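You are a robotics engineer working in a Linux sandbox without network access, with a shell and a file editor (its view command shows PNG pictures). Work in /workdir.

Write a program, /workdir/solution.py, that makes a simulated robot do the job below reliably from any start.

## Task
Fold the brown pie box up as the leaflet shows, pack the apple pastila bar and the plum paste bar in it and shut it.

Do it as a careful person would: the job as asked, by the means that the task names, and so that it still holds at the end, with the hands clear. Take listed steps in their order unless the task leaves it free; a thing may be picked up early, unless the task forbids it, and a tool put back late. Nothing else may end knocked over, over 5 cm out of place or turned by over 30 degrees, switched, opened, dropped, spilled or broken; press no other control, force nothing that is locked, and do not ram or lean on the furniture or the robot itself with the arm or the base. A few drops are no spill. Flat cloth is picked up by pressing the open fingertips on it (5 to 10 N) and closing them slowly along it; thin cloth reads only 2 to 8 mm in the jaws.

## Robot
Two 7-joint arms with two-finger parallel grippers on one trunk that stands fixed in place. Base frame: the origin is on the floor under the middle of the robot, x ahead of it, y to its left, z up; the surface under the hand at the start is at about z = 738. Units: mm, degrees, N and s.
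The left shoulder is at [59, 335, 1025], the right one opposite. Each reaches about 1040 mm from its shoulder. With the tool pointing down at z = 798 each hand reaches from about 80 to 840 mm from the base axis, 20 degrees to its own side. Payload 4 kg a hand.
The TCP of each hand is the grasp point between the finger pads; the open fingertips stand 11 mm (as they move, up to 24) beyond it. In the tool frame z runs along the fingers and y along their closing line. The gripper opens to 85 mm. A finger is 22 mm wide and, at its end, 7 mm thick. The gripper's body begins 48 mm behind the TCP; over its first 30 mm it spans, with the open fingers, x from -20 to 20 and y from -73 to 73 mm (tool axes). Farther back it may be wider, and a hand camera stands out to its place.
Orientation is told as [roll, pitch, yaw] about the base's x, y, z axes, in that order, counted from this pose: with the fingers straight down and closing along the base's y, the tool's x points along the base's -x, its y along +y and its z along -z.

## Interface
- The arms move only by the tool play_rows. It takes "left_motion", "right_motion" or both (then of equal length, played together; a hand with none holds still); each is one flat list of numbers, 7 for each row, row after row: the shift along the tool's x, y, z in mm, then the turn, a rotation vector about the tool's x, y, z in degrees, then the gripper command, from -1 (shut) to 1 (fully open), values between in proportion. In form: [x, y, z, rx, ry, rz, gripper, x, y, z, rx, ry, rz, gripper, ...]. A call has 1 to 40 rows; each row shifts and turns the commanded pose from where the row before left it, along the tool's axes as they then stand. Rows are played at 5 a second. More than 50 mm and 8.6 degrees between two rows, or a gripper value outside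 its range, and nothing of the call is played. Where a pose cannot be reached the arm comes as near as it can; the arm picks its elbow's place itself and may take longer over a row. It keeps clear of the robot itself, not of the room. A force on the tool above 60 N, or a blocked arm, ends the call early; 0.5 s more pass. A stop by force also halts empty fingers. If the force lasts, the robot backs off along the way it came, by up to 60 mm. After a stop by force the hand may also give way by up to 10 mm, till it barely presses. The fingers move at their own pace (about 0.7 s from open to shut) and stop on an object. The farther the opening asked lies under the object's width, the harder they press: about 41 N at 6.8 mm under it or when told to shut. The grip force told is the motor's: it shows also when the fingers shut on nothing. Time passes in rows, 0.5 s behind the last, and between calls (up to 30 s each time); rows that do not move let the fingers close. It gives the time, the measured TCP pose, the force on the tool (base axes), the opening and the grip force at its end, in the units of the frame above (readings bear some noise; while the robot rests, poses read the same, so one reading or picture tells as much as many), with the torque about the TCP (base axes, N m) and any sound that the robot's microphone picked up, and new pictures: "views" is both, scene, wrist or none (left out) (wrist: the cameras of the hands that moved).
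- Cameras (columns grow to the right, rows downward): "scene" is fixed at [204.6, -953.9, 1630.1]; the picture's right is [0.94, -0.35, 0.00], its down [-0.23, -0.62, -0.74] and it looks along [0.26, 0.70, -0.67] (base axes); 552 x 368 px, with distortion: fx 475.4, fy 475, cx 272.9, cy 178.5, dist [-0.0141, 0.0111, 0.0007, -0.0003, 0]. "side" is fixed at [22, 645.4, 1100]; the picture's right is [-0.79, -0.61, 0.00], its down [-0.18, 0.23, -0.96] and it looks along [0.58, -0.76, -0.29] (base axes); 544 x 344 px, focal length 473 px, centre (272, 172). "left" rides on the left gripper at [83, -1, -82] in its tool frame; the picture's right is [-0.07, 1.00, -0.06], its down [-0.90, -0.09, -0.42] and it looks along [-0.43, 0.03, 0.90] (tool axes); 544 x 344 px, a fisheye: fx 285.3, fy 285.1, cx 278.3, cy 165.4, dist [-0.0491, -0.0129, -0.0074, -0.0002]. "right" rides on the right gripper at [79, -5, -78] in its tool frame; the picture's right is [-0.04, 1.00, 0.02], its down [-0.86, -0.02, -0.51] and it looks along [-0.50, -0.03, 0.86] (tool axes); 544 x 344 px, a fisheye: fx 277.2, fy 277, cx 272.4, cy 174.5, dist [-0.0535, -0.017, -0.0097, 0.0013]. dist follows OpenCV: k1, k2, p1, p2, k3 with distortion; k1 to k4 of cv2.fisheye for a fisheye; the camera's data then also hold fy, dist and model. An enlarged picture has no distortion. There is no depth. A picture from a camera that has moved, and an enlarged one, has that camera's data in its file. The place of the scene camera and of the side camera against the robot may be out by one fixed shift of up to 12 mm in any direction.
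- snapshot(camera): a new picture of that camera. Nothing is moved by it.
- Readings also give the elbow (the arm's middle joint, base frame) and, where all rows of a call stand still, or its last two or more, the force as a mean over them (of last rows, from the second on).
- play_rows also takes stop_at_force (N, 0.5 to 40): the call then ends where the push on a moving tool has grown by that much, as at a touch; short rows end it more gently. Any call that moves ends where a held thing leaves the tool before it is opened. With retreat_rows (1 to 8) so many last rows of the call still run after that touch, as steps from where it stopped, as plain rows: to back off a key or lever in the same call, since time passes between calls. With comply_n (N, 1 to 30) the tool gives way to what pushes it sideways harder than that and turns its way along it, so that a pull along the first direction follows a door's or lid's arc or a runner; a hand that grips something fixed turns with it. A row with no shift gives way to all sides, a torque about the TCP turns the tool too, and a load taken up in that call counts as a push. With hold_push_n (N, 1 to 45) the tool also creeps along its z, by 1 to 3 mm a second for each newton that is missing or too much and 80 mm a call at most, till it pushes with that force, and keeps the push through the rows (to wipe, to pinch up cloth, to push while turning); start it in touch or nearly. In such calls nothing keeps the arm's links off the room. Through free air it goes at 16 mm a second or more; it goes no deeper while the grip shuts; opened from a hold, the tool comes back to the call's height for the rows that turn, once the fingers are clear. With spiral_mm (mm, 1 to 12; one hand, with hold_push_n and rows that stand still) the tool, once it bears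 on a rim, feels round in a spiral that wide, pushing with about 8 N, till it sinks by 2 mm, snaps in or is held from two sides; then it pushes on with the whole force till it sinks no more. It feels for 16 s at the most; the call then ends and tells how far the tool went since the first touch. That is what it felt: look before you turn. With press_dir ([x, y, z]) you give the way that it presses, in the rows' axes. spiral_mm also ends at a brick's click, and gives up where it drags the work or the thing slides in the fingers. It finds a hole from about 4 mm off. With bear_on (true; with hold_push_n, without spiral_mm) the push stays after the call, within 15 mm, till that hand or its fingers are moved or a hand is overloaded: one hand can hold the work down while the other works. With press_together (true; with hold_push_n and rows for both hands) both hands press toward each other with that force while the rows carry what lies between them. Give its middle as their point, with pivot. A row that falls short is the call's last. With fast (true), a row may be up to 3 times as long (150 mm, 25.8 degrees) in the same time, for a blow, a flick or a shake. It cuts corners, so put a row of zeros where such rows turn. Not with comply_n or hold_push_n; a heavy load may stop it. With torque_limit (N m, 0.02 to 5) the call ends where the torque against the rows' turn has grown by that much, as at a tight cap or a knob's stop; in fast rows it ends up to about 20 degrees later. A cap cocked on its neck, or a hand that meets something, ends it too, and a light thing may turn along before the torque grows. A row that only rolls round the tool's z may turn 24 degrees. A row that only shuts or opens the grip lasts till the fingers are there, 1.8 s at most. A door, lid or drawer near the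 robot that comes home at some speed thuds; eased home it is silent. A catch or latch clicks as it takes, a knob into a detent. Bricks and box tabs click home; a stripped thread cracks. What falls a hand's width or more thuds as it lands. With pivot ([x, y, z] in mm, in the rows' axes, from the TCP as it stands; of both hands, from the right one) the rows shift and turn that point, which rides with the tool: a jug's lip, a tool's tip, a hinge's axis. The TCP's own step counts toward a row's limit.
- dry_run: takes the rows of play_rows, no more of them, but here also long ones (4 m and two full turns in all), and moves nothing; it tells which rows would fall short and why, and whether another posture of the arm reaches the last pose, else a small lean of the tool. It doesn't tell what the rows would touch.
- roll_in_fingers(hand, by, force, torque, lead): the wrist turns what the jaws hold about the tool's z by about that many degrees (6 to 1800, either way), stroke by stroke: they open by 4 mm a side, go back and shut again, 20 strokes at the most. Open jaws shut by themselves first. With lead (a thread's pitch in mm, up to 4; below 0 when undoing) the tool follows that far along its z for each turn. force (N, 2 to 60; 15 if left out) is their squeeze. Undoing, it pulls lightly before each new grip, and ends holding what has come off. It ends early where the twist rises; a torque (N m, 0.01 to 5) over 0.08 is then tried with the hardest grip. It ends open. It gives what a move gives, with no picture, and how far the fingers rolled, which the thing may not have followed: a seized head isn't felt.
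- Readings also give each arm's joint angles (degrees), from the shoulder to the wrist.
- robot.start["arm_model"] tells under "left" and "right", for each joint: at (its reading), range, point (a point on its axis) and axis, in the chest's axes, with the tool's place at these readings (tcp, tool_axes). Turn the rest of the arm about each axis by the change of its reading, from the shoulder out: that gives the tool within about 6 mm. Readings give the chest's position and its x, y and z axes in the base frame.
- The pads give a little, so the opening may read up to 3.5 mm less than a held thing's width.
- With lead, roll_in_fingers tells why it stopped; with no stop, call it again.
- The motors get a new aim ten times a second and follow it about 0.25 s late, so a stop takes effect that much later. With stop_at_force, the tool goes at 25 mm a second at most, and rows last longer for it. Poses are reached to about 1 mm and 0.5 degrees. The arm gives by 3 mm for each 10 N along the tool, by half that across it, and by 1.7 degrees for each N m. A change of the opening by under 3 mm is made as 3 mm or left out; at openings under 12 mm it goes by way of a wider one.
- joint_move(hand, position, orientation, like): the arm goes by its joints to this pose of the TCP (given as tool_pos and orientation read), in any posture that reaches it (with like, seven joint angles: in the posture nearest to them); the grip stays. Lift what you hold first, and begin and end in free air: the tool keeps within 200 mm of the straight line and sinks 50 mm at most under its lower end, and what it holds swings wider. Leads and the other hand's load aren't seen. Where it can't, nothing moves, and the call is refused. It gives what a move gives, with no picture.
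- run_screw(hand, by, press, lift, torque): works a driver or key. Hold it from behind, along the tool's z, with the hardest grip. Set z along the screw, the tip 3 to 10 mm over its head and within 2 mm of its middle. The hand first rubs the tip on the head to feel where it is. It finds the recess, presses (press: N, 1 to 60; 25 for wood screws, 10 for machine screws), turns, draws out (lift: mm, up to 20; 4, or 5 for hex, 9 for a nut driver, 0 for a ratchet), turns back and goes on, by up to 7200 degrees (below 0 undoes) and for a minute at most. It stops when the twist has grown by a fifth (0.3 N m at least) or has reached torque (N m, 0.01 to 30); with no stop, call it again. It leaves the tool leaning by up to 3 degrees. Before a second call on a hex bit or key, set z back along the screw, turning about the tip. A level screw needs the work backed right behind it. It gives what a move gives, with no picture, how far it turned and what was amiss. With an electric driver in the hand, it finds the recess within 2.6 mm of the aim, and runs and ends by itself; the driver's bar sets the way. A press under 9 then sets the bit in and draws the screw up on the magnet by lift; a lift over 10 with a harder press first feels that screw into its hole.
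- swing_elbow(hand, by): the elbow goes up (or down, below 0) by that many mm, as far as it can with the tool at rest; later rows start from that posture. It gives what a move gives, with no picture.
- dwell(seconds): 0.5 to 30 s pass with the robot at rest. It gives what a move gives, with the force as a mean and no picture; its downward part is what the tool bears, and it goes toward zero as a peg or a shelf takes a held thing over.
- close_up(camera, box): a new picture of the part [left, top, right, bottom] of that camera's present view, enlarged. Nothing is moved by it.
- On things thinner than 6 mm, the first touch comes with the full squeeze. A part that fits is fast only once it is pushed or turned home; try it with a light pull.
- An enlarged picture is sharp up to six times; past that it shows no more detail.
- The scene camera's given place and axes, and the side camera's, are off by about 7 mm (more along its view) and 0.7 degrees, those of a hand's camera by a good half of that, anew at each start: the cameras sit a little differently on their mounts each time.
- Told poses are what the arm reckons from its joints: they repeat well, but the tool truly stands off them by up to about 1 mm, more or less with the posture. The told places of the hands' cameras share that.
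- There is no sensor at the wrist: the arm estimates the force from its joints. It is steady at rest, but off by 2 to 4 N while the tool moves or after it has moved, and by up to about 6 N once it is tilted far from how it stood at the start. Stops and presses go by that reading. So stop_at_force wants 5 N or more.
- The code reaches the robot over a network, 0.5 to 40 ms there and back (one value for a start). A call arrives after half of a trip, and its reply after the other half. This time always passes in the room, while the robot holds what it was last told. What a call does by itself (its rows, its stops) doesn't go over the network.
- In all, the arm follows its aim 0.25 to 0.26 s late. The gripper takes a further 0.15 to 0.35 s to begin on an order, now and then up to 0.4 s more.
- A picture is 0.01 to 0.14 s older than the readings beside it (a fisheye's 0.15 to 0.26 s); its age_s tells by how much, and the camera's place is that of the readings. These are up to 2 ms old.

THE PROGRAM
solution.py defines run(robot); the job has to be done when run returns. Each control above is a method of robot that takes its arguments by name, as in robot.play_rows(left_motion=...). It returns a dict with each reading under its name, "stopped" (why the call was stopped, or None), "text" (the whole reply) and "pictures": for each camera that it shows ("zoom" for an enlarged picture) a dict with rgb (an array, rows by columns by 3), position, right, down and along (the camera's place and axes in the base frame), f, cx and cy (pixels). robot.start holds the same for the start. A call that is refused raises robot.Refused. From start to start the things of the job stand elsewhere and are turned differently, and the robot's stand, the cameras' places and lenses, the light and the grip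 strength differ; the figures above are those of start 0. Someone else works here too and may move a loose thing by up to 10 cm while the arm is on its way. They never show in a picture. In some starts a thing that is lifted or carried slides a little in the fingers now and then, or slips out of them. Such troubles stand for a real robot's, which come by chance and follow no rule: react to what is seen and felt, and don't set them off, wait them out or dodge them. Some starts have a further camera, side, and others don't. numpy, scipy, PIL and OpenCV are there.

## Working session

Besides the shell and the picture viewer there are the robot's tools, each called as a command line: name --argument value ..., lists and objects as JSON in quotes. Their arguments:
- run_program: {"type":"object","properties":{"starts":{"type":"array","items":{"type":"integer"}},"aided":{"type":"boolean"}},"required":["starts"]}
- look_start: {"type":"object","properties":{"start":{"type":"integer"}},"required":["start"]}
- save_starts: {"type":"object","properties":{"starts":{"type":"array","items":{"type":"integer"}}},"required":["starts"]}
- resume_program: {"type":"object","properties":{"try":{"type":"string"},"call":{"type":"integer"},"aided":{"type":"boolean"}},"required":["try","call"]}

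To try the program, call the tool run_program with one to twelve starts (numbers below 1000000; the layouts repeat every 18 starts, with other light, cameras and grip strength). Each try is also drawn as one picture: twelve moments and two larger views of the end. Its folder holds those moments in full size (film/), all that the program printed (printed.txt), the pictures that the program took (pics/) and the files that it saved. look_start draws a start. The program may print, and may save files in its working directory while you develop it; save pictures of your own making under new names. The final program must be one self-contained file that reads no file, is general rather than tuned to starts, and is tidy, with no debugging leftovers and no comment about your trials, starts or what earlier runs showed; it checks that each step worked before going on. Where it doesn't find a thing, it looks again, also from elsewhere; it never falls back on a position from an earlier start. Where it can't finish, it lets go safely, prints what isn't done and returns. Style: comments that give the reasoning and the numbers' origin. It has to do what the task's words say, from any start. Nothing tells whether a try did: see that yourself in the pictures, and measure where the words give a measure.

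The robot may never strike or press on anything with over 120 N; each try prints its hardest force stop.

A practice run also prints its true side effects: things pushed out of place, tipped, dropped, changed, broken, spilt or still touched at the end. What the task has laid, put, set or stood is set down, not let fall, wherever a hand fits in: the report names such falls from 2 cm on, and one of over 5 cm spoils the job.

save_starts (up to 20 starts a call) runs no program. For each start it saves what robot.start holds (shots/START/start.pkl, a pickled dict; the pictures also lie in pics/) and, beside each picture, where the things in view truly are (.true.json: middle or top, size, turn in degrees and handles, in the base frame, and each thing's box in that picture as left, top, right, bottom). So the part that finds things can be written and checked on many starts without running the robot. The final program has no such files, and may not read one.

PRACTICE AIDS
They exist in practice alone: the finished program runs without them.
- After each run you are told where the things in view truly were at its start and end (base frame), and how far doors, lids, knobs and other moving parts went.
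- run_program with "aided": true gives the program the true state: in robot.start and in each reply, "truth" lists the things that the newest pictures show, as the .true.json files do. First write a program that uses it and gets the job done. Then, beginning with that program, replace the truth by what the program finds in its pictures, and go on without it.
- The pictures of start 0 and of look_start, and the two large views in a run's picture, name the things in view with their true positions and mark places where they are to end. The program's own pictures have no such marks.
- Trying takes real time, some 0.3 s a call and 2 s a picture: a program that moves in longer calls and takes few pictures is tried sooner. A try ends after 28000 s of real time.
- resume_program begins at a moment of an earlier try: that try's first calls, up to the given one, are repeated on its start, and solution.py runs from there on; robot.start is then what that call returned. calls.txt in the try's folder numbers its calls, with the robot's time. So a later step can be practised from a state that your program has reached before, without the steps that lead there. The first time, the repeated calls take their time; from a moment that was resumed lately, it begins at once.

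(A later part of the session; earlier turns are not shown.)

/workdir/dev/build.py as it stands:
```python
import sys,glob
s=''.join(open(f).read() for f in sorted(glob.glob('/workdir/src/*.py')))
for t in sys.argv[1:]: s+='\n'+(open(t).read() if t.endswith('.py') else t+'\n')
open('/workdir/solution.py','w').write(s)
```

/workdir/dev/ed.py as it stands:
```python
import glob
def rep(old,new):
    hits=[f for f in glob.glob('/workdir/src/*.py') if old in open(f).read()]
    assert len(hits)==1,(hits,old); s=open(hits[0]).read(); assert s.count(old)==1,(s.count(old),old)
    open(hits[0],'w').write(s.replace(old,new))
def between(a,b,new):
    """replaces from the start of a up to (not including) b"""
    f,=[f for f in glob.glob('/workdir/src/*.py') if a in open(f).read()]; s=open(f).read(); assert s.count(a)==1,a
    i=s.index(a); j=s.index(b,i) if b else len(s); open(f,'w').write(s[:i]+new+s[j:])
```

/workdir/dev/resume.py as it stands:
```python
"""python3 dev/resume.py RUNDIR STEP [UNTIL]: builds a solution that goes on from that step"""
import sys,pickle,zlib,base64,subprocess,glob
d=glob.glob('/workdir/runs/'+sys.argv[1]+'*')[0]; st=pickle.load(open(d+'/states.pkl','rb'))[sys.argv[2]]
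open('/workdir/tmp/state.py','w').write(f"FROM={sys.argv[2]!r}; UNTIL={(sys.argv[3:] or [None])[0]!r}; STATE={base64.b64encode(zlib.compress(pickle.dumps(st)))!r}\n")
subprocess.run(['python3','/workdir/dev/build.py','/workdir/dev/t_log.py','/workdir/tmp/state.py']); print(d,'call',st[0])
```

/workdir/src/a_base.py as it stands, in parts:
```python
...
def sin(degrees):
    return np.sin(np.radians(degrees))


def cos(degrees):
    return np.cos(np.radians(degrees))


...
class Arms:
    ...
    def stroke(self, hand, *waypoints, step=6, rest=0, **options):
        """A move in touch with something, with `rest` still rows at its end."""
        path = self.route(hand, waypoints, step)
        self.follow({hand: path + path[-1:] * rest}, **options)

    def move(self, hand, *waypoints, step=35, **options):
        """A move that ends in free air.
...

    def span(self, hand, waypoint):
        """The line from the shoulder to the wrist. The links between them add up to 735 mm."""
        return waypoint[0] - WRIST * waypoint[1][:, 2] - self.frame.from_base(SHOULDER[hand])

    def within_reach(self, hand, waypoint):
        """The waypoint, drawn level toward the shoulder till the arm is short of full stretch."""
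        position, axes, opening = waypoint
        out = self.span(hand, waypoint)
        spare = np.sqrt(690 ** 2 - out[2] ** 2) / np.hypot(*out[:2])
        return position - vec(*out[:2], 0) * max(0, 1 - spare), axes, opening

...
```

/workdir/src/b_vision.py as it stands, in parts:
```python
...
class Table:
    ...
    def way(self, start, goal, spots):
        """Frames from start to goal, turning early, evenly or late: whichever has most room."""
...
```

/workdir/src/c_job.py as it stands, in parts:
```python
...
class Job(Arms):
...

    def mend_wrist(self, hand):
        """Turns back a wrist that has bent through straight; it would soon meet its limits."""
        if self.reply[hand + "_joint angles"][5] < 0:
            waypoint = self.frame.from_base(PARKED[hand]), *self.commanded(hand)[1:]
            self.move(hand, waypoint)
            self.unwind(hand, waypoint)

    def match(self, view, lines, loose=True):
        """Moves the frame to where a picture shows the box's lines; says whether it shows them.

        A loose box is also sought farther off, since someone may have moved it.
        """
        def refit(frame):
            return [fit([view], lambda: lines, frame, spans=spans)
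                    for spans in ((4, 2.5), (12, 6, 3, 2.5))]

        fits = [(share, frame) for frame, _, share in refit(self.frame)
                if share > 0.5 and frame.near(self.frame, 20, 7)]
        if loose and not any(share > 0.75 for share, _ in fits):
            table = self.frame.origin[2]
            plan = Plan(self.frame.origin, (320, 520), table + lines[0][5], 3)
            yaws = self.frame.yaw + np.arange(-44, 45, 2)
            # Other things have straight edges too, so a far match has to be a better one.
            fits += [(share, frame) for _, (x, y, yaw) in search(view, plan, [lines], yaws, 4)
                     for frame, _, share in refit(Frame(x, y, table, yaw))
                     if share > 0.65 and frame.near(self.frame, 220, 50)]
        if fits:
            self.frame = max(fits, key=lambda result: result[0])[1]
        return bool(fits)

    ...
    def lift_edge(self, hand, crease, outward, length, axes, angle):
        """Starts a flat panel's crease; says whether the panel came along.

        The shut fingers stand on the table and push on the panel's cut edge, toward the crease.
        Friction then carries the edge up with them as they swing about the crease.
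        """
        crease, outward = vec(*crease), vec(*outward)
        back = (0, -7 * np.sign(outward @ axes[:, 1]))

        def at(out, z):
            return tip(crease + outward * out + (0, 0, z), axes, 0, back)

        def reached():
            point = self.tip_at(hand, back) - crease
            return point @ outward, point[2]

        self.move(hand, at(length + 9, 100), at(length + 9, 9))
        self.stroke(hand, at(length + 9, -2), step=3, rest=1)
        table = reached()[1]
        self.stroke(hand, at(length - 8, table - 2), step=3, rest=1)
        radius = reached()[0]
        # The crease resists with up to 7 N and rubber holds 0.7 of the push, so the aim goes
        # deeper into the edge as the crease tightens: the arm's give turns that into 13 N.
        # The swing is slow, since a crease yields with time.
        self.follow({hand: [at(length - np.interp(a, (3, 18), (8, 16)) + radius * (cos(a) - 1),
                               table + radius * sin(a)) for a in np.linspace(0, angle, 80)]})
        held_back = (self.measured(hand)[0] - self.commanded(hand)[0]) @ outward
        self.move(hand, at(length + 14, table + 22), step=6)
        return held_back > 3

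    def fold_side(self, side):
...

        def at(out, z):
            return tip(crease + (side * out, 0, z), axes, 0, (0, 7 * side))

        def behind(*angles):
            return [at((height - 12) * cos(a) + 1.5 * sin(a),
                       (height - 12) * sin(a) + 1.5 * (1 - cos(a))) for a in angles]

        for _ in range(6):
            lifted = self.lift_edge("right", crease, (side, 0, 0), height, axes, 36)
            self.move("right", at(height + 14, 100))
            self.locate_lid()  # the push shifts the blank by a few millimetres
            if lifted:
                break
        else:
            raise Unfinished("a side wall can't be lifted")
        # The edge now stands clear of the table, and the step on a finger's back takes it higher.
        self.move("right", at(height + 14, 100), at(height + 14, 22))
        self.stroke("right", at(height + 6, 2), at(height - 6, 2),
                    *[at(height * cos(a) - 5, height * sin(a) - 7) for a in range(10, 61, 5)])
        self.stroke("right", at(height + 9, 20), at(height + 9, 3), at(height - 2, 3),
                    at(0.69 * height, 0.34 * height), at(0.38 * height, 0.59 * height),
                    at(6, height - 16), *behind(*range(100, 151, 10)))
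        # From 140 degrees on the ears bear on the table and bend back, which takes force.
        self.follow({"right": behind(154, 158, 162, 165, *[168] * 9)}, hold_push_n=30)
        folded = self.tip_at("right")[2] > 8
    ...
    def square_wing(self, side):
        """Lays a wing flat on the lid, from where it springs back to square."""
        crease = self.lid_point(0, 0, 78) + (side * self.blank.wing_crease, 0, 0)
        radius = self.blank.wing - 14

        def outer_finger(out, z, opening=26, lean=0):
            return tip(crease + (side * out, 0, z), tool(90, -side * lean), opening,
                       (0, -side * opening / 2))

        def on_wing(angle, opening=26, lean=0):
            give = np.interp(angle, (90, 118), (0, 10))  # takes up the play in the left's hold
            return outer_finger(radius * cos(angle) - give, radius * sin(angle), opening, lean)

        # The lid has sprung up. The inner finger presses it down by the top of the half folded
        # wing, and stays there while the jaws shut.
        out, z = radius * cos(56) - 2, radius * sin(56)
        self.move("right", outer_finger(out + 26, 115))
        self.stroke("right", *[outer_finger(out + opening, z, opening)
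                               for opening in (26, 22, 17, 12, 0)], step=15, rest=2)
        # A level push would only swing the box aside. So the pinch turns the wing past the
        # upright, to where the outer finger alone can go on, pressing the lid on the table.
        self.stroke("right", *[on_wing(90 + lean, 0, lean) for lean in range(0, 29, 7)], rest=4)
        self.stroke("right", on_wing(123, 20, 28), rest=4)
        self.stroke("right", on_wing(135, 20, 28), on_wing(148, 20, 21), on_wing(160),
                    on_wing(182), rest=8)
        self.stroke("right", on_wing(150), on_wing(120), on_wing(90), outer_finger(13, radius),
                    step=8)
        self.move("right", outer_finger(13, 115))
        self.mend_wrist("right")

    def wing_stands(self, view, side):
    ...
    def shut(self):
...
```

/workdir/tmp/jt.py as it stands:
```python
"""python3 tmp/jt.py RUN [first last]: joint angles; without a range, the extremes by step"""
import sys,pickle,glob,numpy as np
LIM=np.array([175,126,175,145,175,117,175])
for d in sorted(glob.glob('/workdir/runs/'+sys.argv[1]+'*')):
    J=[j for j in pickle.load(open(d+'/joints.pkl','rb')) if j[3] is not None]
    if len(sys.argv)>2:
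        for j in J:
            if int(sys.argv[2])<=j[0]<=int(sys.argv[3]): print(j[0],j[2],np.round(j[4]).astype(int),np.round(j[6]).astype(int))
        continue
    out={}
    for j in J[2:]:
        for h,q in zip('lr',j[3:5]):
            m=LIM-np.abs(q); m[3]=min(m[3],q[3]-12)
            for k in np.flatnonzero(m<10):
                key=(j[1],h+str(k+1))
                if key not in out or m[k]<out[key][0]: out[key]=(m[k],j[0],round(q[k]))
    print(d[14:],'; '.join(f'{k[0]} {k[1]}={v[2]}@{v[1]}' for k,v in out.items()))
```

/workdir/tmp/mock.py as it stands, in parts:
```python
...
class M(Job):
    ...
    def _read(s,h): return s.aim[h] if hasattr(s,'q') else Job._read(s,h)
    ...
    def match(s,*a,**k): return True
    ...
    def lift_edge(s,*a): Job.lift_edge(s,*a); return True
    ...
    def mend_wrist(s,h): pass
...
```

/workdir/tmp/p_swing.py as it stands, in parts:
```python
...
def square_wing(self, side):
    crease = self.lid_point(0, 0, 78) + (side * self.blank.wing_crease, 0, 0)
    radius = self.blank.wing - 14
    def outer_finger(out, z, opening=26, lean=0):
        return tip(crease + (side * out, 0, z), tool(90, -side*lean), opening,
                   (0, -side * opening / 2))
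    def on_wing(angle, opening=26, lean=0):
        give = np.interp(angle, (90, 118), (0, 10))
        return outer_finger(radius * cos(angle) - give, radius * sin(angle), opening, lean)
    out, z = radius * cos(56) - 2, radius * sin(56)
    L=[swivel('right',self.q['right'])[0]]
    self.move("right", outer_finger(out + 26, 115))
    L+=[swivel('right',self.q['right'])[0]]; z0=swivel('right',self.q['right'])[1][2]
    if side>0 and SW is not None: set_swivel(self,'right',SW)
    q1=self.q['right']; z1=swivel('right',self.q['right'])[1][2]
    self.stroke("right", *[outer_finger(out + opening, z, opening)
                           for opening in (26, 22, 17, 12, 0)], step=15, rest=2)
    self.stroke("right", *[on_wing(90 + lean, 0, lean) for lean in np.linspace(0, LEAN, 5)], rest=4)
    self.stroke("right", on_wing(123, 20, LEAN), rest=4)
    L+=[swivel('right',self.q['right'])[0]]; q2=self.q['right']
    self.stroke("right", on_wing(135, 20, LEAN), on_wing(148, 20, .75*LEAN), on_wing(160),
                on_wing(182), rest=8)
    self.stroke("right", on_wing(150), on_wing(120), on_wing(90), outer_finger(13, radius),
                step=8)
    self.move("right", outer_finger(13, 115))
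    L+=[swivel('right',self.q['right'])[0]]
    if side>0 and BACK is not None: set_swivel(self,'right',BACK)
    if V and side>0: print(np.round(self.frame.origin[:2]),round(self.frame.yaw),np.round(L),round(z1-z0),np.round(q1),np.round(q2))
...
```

```bash
cd /workdir
sed -n '/== fold_sides/,/== fold_ears/p' runs/102_start131/log.txt | cut -c1-150; python3 tmp/jt.py 102_start131 | head -60
```

```text
== fold_sides
41 lift_edge+16 | r p[-156 -34 9] e[-1 -0 -0] F[1 0 0] g0.0/34 |
42 lift_edge+17 | r p[-155 -34 -0] e[-0 -1 2] F[-0 -1 5] g0.0/34 |
43 lift_edge+19 | r p[-144 -34 0] e[-6 -1 3] F[-9 0 11] g0.0/33 |
44 lift_edge+24 | r p[-138 -35 12] e[-10 -2 -4] F[-13 -2 0] g0.0/34 | ns=12 brown[3 0 2 1 0]
45 lift_edge+24 | r p[-130 -36 30] e[-10 -2 -1] F[-14 -1 6] g0.0/34 | ns=33
46 lift_edge+27 | r p[-160 -34 21] e[-1 -1 -0] F[1 -0 1] g0.0/34 | ns=12
47 fold_side+14 | r p[-160 -33 100] e[0 -0 -0] F[-0 1 -1] g0.0/34 |
48 look_down+2 | r p[-38 -141 189] e[0 1 0] F[-1 1 2] g85.2/0 |
   fit [ 585.1 -144.3  739.9] 23.6 [] 0.63
   fit [ 585.1 -144.3  739.9] 23.6 [] 1.0
49 fold_side+21 | r p[-160 -33 22] e[0 -0 -0] F[1 1 0] g0.0/34 | brown[-0 -1 2 0 0]
50 fold_side+22 | r p[-115 -34 43] e[-2 -0 2] F[-5 -1 6] g0.0/34 | ns=70
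51 fold_side+24 | r p[-58 -34 28] e[-3 -0 4] F[-6 -0 9] g0.0/34 | ns=140 nfe=-10 nbe=-10
52 fold_side+28 | r p[-50 -34 15] e[0 -0 3] F[-9 2 30] g0.0/34 | ns=162 nfe=-79 nbe=-79
53 fold_side+30 | r p[-117 -33 87] e[-1 -0 -13] F[0 1 -1] g0.0/34 | ns=88 nfe=-40 nbe=-40
54 look_down+2 | r p[-38 -141 189] e[0 0 0] F[-1 0 -0] g85.2/0 |
   fit [ 584.9 -144.5  739.9] 23.8 [] 0.96
   fit [ 584.9 -144.5  739.9] 23.8 [] 0.96
55 lift_edge+16 | r p[155 -33 10] e[-0 1 1] F[0 0 0] g0.0/22 |
56 lift_edge+17 | r p[155 -33 0] e[1 0 2] F[-1 -1 2] g0.0/21 |
57 lift_edge+19 | r p[144 -33 0] e[5 0 2] F[9 -1 -1] g0.0/21 |
58 lift_edge+24 | r p[136 -35 20] e[8 -2 4] F[15 -2 0] g0.0/22 | fs=22 brown[-2 -1 2 -1 0]
59 lift_edge+24 | r p[127 -35 35] e[6 -2 4] F[9 -3 4] g0.0/22 | fs=41
60 lift_edge+27 | r p[161 -33 21] e[1 0 -1] F[1 -0 -0] g0.0/22 | fs=18
61 fold_side+14 | r p[159 -34 100] e[-1 -0 0] F[-0 -1 0] g0.0/22 |
62 look_down+2 | r p[-38 -141 189] e[0 0 0] F[-1 -2 -1] g85.2/0 |
   fit [ 590.2 -143.4  739.9] 22.7 [] 0.57
   fit [ 582.8 -146.4  739.9] 22.8 [] 0.92
63 fold_side+21 | r p[160 -34 21] e[-0 -1 -1] F[1 -1 -0] g0.0/24 | brown[0 0 2 0 0]
64 fold_side+22 | r p[114 -33 40] e[1 0 0] F[2 -0 -0] g0.0/24 | fs=73
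65 fold_side+24 | r p[59 -33 30] e[4 -0 6] F[4 -0 6] g0.0/24 | fs=138 ffe=-5 fbe=-5
66 fold_side+28 | r p[56 -33 13] e[6 0 1] F[-3 1 29] g0.0/24 | fs=161 ffe=-77 fbe=-77
67 fold_side+30 | r p[117 -33 82] e[1 0 -18] F[1 1 1] g0.0/24 | fs=86 ffe=-37 fbe=-37
68 look_down+2 | r p[-38 -142 189] e[-0 -0 0] F[1 1 -1] g84.8/0 |
   fit [ 582.2 -145.9  739.9] 22.7 [] 1.0
   fit [ 582.2 -145.9  739.9] 22.7 [] 1.0
== fold_ears
102_start131 fold_sides r4=7@61; lock_tabs r4=7@143; lock_tabs r6=118@143
```

View /workdir/tmp/m.png

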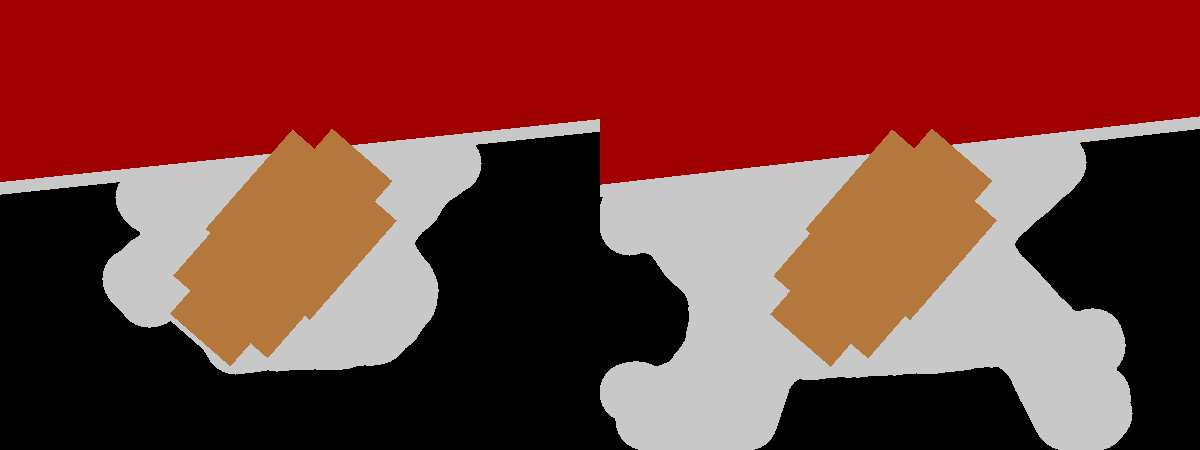

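```bash
cd /workdir && PYTHONPATH=dev python3 - <<'EOF'
from ed import *
between('    def mend_wrist(self, hand):','    def match(self, view','')
rep('''    def span(self, hand, waypoint):''','''    def swing_elbow(self, hand, rise=300):
        """Raises the elbow as far as it goes, or lowers it on the side on which it stands."""
        self.reply = self.robot.swing_elbow(hand=hand, by=rise)
        self.aim[hand] = self._read(hand)

    def span(self, hand, waypoint):''')
rep('''        # The lid has sprung up. The inner finger presses it down by the top of the half folded
        # wing, and stays there while the jaws shut.
        out, z = radius * cos(56) - 2, radius * sin(56)
        self.move("right", outer_finger(out + 26, 115))
''','''        out, z = radius * cos(56) - 2, radius * sin(56)
        self.swing_elbow("right")
        self.move("right", outer_finger(out + 26, 115))
        if side > 0:
            # Leaning toward the robot, the hand would line up with the forearm, where the wrist
            # may flip over. The hand's turn has taken the elbow inward; it goes on that way.
            self.swing_elbow("right", -50)
        # The lid has sprung up. The inner finger presses it down by the top of the half folded
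        # wing, and stays there while the jaws shut.
''')
rep('''for lean in range(0, 29, 7)], rest=4)
        self.stroke("right", on_wing(123, 20, 28), rest=4)
        self.stroke("right", on_wing(135, 20, 28), on_wing(148, 20, 21), on_wing(160),''','''for lean in range(0, 26, 5)], rest=4)
        self.stroke("right", on_wing(121, 20, 25), rest=4)
        self.stroke("right", on_wing(135, 20, 25), on_wing(148, 20, 20), on_wing(160),''')
rep('np.interp(angle, (90, 118), (0, 10))','np.interp(angle, (90, 115), (0, 10))')
rep('''        self.mend_wrist("right")
''','''        self.swing_elbow("right")
''')
rep('''        self.move(hand, at(length + 9, 100), at(length + 9, 9))''','''        self.move(hand, self.within_reach(hand, at(length + 9, 100)), at(length + 9, 9))''')
rep('''        for _ in range(6):
            lifted = self.lift_edge("right", crease, (side, 0, 0), height, axes, 36)
            self.move("right", at(height + 14, 100))''','''        above = self.within_reach("right", at(height + 14, 100))
        for _ in range(6):
            lifted = self.lift_edge("right", crease, (side, 0, 0), height, axes, 36)
            self.move("right", above)''')
rep('''        self.move("right", at(height + 14, 100), at(height + 14, 22))''','''        self.move("right", above, at(height + 14, 22))''')
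EOF
python3 dev/resume.py 102_start134 square_wings raise_back
```

```text
/workdir/runs/102_start134 call 158
```

resume_program --try "102_start134" --call 158 --aided true

```text
start 134: the program ran to its end; ended at 605 s after 29 calls; force stops 0; side effects: none; picture: runs/104_start134/film.png
truly, at the start (base frame, mm): brown pie box middle [518.0, -302.0, 733.0], turned 167.0 degrees; apple pastila bar middle [575.0, 62.0, 751.0], turned 170.0 degrees; brown pie box inside top [517.0, -304.0, 734.0], turned 167.0 degrees; plum paste bar middle [577.0, -4.0, 751.0], turned -4.0 degrees; brown pie box back wall middle [495.0, -399.0, 733.0], turned to -0.0 degrees (shut 90.0, open 0.0); sweets board middle [580.0, 48.0, 738.0], turned -100.0 degrees; brown pie box left back ear middle [599.0, -422.0, 733.0], turned to 0.0 degrees (shut 90.0, open 0.0); brown pie box left side middle [621.0, -326.0, 733.0], turned to -0.0 degrees (shut 90.0, open 0.0); brown pie box right back ear middle [392.0, -375.0, 733.0], turned to 0.0 degrees (shut 90.0, open 0.0); brown pie box right side middle [414.0, -278.0, 733.0], turned to -0.0 degrees (shut 90.0, open 0.0); brown pie box lid middle [474.0, -491.0, 733.0], turned to 0.0 degrees (shut 90.0, open 0.0); brown pie box front wall middle [540.0, -206.0, 733.0], turned to -0.0 degrees (shut 90.0, open 0.0); brown pie box left lid wing middle [566.0, -515.0, 733.0], turned to 0.0 degrees (shut 90.0, open 0.0); brown pie box right lid wing middle [381.0, -472.0, 733.0], turned to 0.0 degrees (shut 90.0, open 0.0); brown pie box left front ear middle [644.0, -229.0, 733.0], turned to -0.0 degrees (shut 90.0, open 0.0); brown pie box wall top middle [547.0, -177.0, 733.0], turned to -0.0 degrees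 (shut 90.0, open 0.0)
truly, at the end (base frame, mm): brown pie box middle [518.0, -211.0, 733.0], turned 166.0 degrees; apple pastila bar middle [575.0, 62.0, 751.0], turned 170.0 degrees; brown pie box inside top [518.0, -212.0, 734.0], turned 166.0 degrees; plum paste bar middle [577.0, -4.0, 751.0], turned -4.0 degrees; brown pie box wall top middle [535.0, -143.0, 785.0], turned to 90.1 degrees (shut 90.0, open 0.0); brown pie box inner wall middle [534.0, -147.0, 759.0], turned to 89.1 degrees (shut 90.0, open 0.0); brown pie box front wall middle [535.0, -140.0, 759.0], turned to 89.5 degrees (shut 90.0, open 0.0); brown pie box right side middle [440.0, -192.0, 759.0], turned to 89.7 degrees (shut 90.0, open 0.0); brown pie box lid flap middle [471.0, -404.0, 889.0], turned to 53.9 degrees (shut 90.0, open 0.0); brown pie box lid middle [480.0, -364.0, 818.0], turned to 6.7 degrees (shut 90.0, open 0.0); brown pie box right back ear middle [452.0, -268.0, 759.0], turned to 86.8 degrees (shut 90.0, open 0.0); brown pie box left side middle [596.0, -230.0, 759.0], turned to 89.7 degrees (shut 90.0, open 0.0); brown pie box left lid wing middle [555.0, -370.0, 833.0], turned to 95.3 degrees (shut 90.0, open 0.0); brown pie box left back ear middle [550.0, -292.0, 759.0], turned to 87.3 degrees (shut 90.0, open 0.0); brown pie box right lid wing middle [412.0, -335.0, 833.0], turned to 95.2 degrees (shut 90.0, open 0.0); brown pie box back wall middle [496.0, -301.0, 750.0], turned to 41.2 degrees (shut 90.0, open 0.0)
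truly, parts that move: brown pie box back wall turns from 90 (shut) to 0 (open) degrees: -0 at the start, -0 to 90.5 on the way, 41.2 at the end; brown pie box left back ear turns from 90 (shut) to 0 (open) degrees: 0 at the start, 0 to 90.1 on the way, 87.3 at the end; brown pie box left side turns from 90 (shut) to 0 (open) degrees: -0 at the start, -0 to 89.7 on the way, 89.7 at the end; brown pie box right back ear turns from 90 (shut) to 0 (open) degrees: 0 at the start, 0 to 86.9 on the way, 86.8 at the end; brown pie box right side turns from 90 (shut) to 0 (open) degrees: -0 at the start, -0 to 89.7 on the way, 89.7 at the end; brown pie box lid turns from 90 (shut) to 0 (open) degrees: 0 at the start, -2.1 to 19.6 on the way, 6.7 at the end; brown pie box front wall turns from 90 (shut) to 0 (open) degrees: -0 at the start, -0 to 90.3 on the way, 89.5 at the end; brown pie box left lid wing turns from 90 (shut) to 0 (open) degrees: 0 at the start, 0 to 172 on the way, 95.3 at the end
ns90 fs90 nfe90 ffe90 nbe87 fbe87 fw90 wt92 iw89 nw95 fwg95 flap54; bw41 lid7; DONE
```

```bash
cd /workdir && python3 tmp/jt.py 104_start134 155 190; grep swing runs/104_start134/log.txt | cut -c1-200; python3 dev/resume.py 102_start131 lock_tabs
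```

```text
159 swing_elbow+2 [-50  45  -5  95 -28  63  50] [ 243 -561 1325]
160 square_wing+15 [ 14  44  45  87 -33  64 -66] [ 348 -264 1324]
161 swing_elbow+2 [ 22  52  65  87 -48  72 -55] [ 372 -211 1280]
162 square_wing+22 [ 21  58  59  94 -55  62 -49] [ 397 -207 1246]
163 square_wing+26 [  27   47   54  130 -110   35    7] [ 341 -197 1308]
164 square_wing+27 [  28   48   54  133 -113   37   11] [ 344 -191 1303]
165 square_wing+28 [ 23  52  54 109 -58  49 -42] [ 374 -208 1277]
166 square_wing+30 [ 21  54  56  98 -52  58 -50] [ 385 -216 1267]
167 square_wing+32 [ 24  47  62  93 -45  67 -55] [ 350 -213 1307]
168 swing_elbow+2 [  5  36  27  93 -19  55 -76] [ 312 -314 1361]
169 swing_elbow+2 [ -1  35  16  92 -12  54 -82] [ 305 -341 1367]
170 square_wing+15 [  3  17  16 126  -8  38 -85] [ 183 -329 1427]
171 square_wing+22 [ -2  30  11 128 -15  21 -78] [ 275 -342 1387]
172 square_wing+26 [ -2  48  14  94 -11  65 -82] [ 374 -348 1304]
173 square_wing+27 [ -3  50  13  92 -10  66 -83] [ 381 -355 1296]
174 square_wing+28 [ -3  38  11 116 -15  26 -79] [ 322 -349 1353]
175 square_wing+30 [ -1  31  12 126 -14  24 -79] [ 280 -340 1384]
176 square_wing+32 [  4  20  18 121  -9  41 -84] [ 204 -325 1420]
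177 swing_elbow+2 [  4  20  18 121  -9  40 -84] [ 204 -325 1420]
178 look_down+2 [ -9  10  -1 128   4  24 -10] [ 132 -347 1439]
179 raise_back+4 [-82  82 -53  75  -9  85 122] [ 112 -743 1085]
180 raise_back+6 [-82  82 -53  75  -9  85 122] [ 112 -743 1085]
181 raise_back+7 [-77  81 -56  94 -11  61 122] [ 146 -736 1098]
182 raise_back+8 [-74  75 -51  97  -6  52 120] [ 167 -720 1142]
183 raise_back+14 [-48  45 -47 110  -7  34  93] [ 250 -553 1327]
184 raise_back+14 [-77  89 -52  88  -6  63 126] [ 145 -742 1038]
185 raise_back+18 [-82  82 -54  72  -7  87 122] [ 108 -744 1087]
186 raise_back+20 [-82  82 -54  72  -7  87 122] [ 108 -744 1086]
187 raise_back+21 [-82  82 -54  72  -7  87 122] [ 108 -744 1086]
159 swing_elbow+2 | ns=90 fs=90 nfe=90 ffe=90 nbe=87 fbe=87 fw=90 wt=92 iw=88 lid=-2 fwg=56 flap=54 right hand out of reach, approached as far as the arm can: row 1
161 swing_elbow+2 |
168 swing_elbow+2 | right hand out of reach, approached as far as the arm can: row 1
169 swing_elbow+2 | right hand out of reach, approached as far as the arm can: row 1
177 swing_elbow+2 | right hand out of reach, approached as far as the arm can: row 1
/workdir/runs/102_start131 call 131
```

resume_program --try "102_start131" --call 131 --aided true

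```text
start 131: the program ran to its end; ended at 875 s after 149 calls; force stops 0; side effects: none; picture: runs/105_start131/film.png
truly, at the start (base frame, mm): brown pie box middle [588.0, 8.0, 742.0], turned -131.0 degrees; apple pastila bar middle [655.0, 349.0, 760.0], turned -167.0 degrees; brown pie box inside top [589.0, 7.0, 743.0], turned -131.0 degrees; plum paste bar middle [593.0, 422.0, 760.0], turned 43.0 degrees; sweets board middle [626.0, 372.0, 747.0], turned -47.0 degrees; brown pie box right front ear middle [440.0, -10.0, 742.0], turned to -0.0 degrees (shut 90.0, open 0.0); brown pie box left front ear middle [586.0, 157.0, 742.0], turned to -0.0 degrees (shut 90.0, open 0.0); brown pie box right side middle [515.0, -76.0, 742.0], turned to -0.0 degrees (shut 90.0, open 0.0); brown pie box wall top middle [491.0, 93.0, 742.0], turned to -0.0 degrees (shut 90.0, open 0.0); brown pie box inner wall middle [468.0, 113.0, 742.0], turned to 0.0 degrees (shut 90.0, open 0.0); brown pie box front wall middle [514.0, 73.0, 742.0], turned to -0.0 degrees (shut 90.0, open 0.0); brown pie box right back ear middle [588.0, -140.0, 742.0], turned to 0.0 degrees (shut 90.0, open 0.0); brown pie box left side middle [662.0, 92.0, 742.0], turned to -0.0 degrees (shut 90.0, open 0.0); brown pie box back wall middle [663.0, -57.0, 742.0], turned to -0.0 degrees (shut 90.0, open 0.0)
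truly, at the end (base frame, mm): brown pie box middle [615.0, -102.0, 742.0], turned 178.0 degrees; apple pastila bar middle [618.0, -70.0, 754.0], turned 178.0 degrees; brown pie box inside top [615.0, -103.0, 743.0], turned 178.0 degrees; plum paste bar middle [614.0, -130.0, 754.0], turned -2.0 degrees; sweets board middle [626.0, 372.0, 747.0], turned -47.0 degrees; orange t-shirt middle [745.0, -523.0, 772.0], its own corners (two of the hem, then the upper outer ends) [[758.0, -601.0, 742.0], [742.0, -530.0, 742.0], [837.0, -463.0, 741.0], [675.0, -586.0, 741.0]], the middle of its top edge [758.0, -437.0, 745.0], 21% lying open; brown pie box right back ear middle [557.0, -169.0, 769.0], turned to 89.6 degrees (shut 90.0, open 0.0); brown pie box back wall middle [612.0, -174.0, 769.0], turned to 89.3 degrees (shut 90.0, open 0.0)
truly, parts that move: brown pie box right front ear turns from 90 (shut) to 0 (open) degrees: -0 at the start, -78.9 to 150.1 on the way, 89.6 at the end; brown pie box left front ear turns from 90 (shut) to 0 (open) degrees: -0 at the start, -77.4 to 150.3 on the way, 89.6 at the end; brown pie box right side turns from 90 (shut) to 0 (open) degrees: -0 at the start, -0 to 161.7 on the way, 89.2 at the end; brown pie box wall top turns from 90 (shut) to 0 (open) degrees: -0 at the start, -0.2 to 93.2 on the way, 86.8 at the end; brown pie box inner wall turns from 90 (shut) to 0 (open) degrees: 0 at the start, 0 to 127.9 on the way, 92.4 at the end; brown pie box front wall turns from 90 (shut) to 0 (open) degrees: -0 at the start, -0.6 to 90.5 on the way, 89.5 at the end; brown pie box right back ear turns from 90 (shut) to 0 (open) degrees: 0 at the start, -78.9 to 150.7 on the way, 89.6 at the end; brown pie box left side turns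 from 90 (shut) to 0 (open) degrees: -0 at the start, -0 to 160.9 on the way, 89.2 at the end
gap 0.5; ns89 fs89 nfe90 ffe90 nbe87 fbe86 fw90 wt90 iw90; @[614 -107 -1]; bw33 nw56 fwg56 flap54; bw3 nw96 fwg96; wt87 bw43 lid8; fbe90 bw89 lid91 flap89; DONE
```

```bash
cd /workdir && python3 tmp/jt.py 105_start131
python3 dev/build.py && cp solution.py tmp/final_106.py && python3 -m pyflakes solution.py 2>/dev/null; awk 'length>100' solution.py; python3 -c "import ast;ast.parse(open('/workdir/solution.py').read())"
```

```text
105_start131 crease_lid r4=21@176
```

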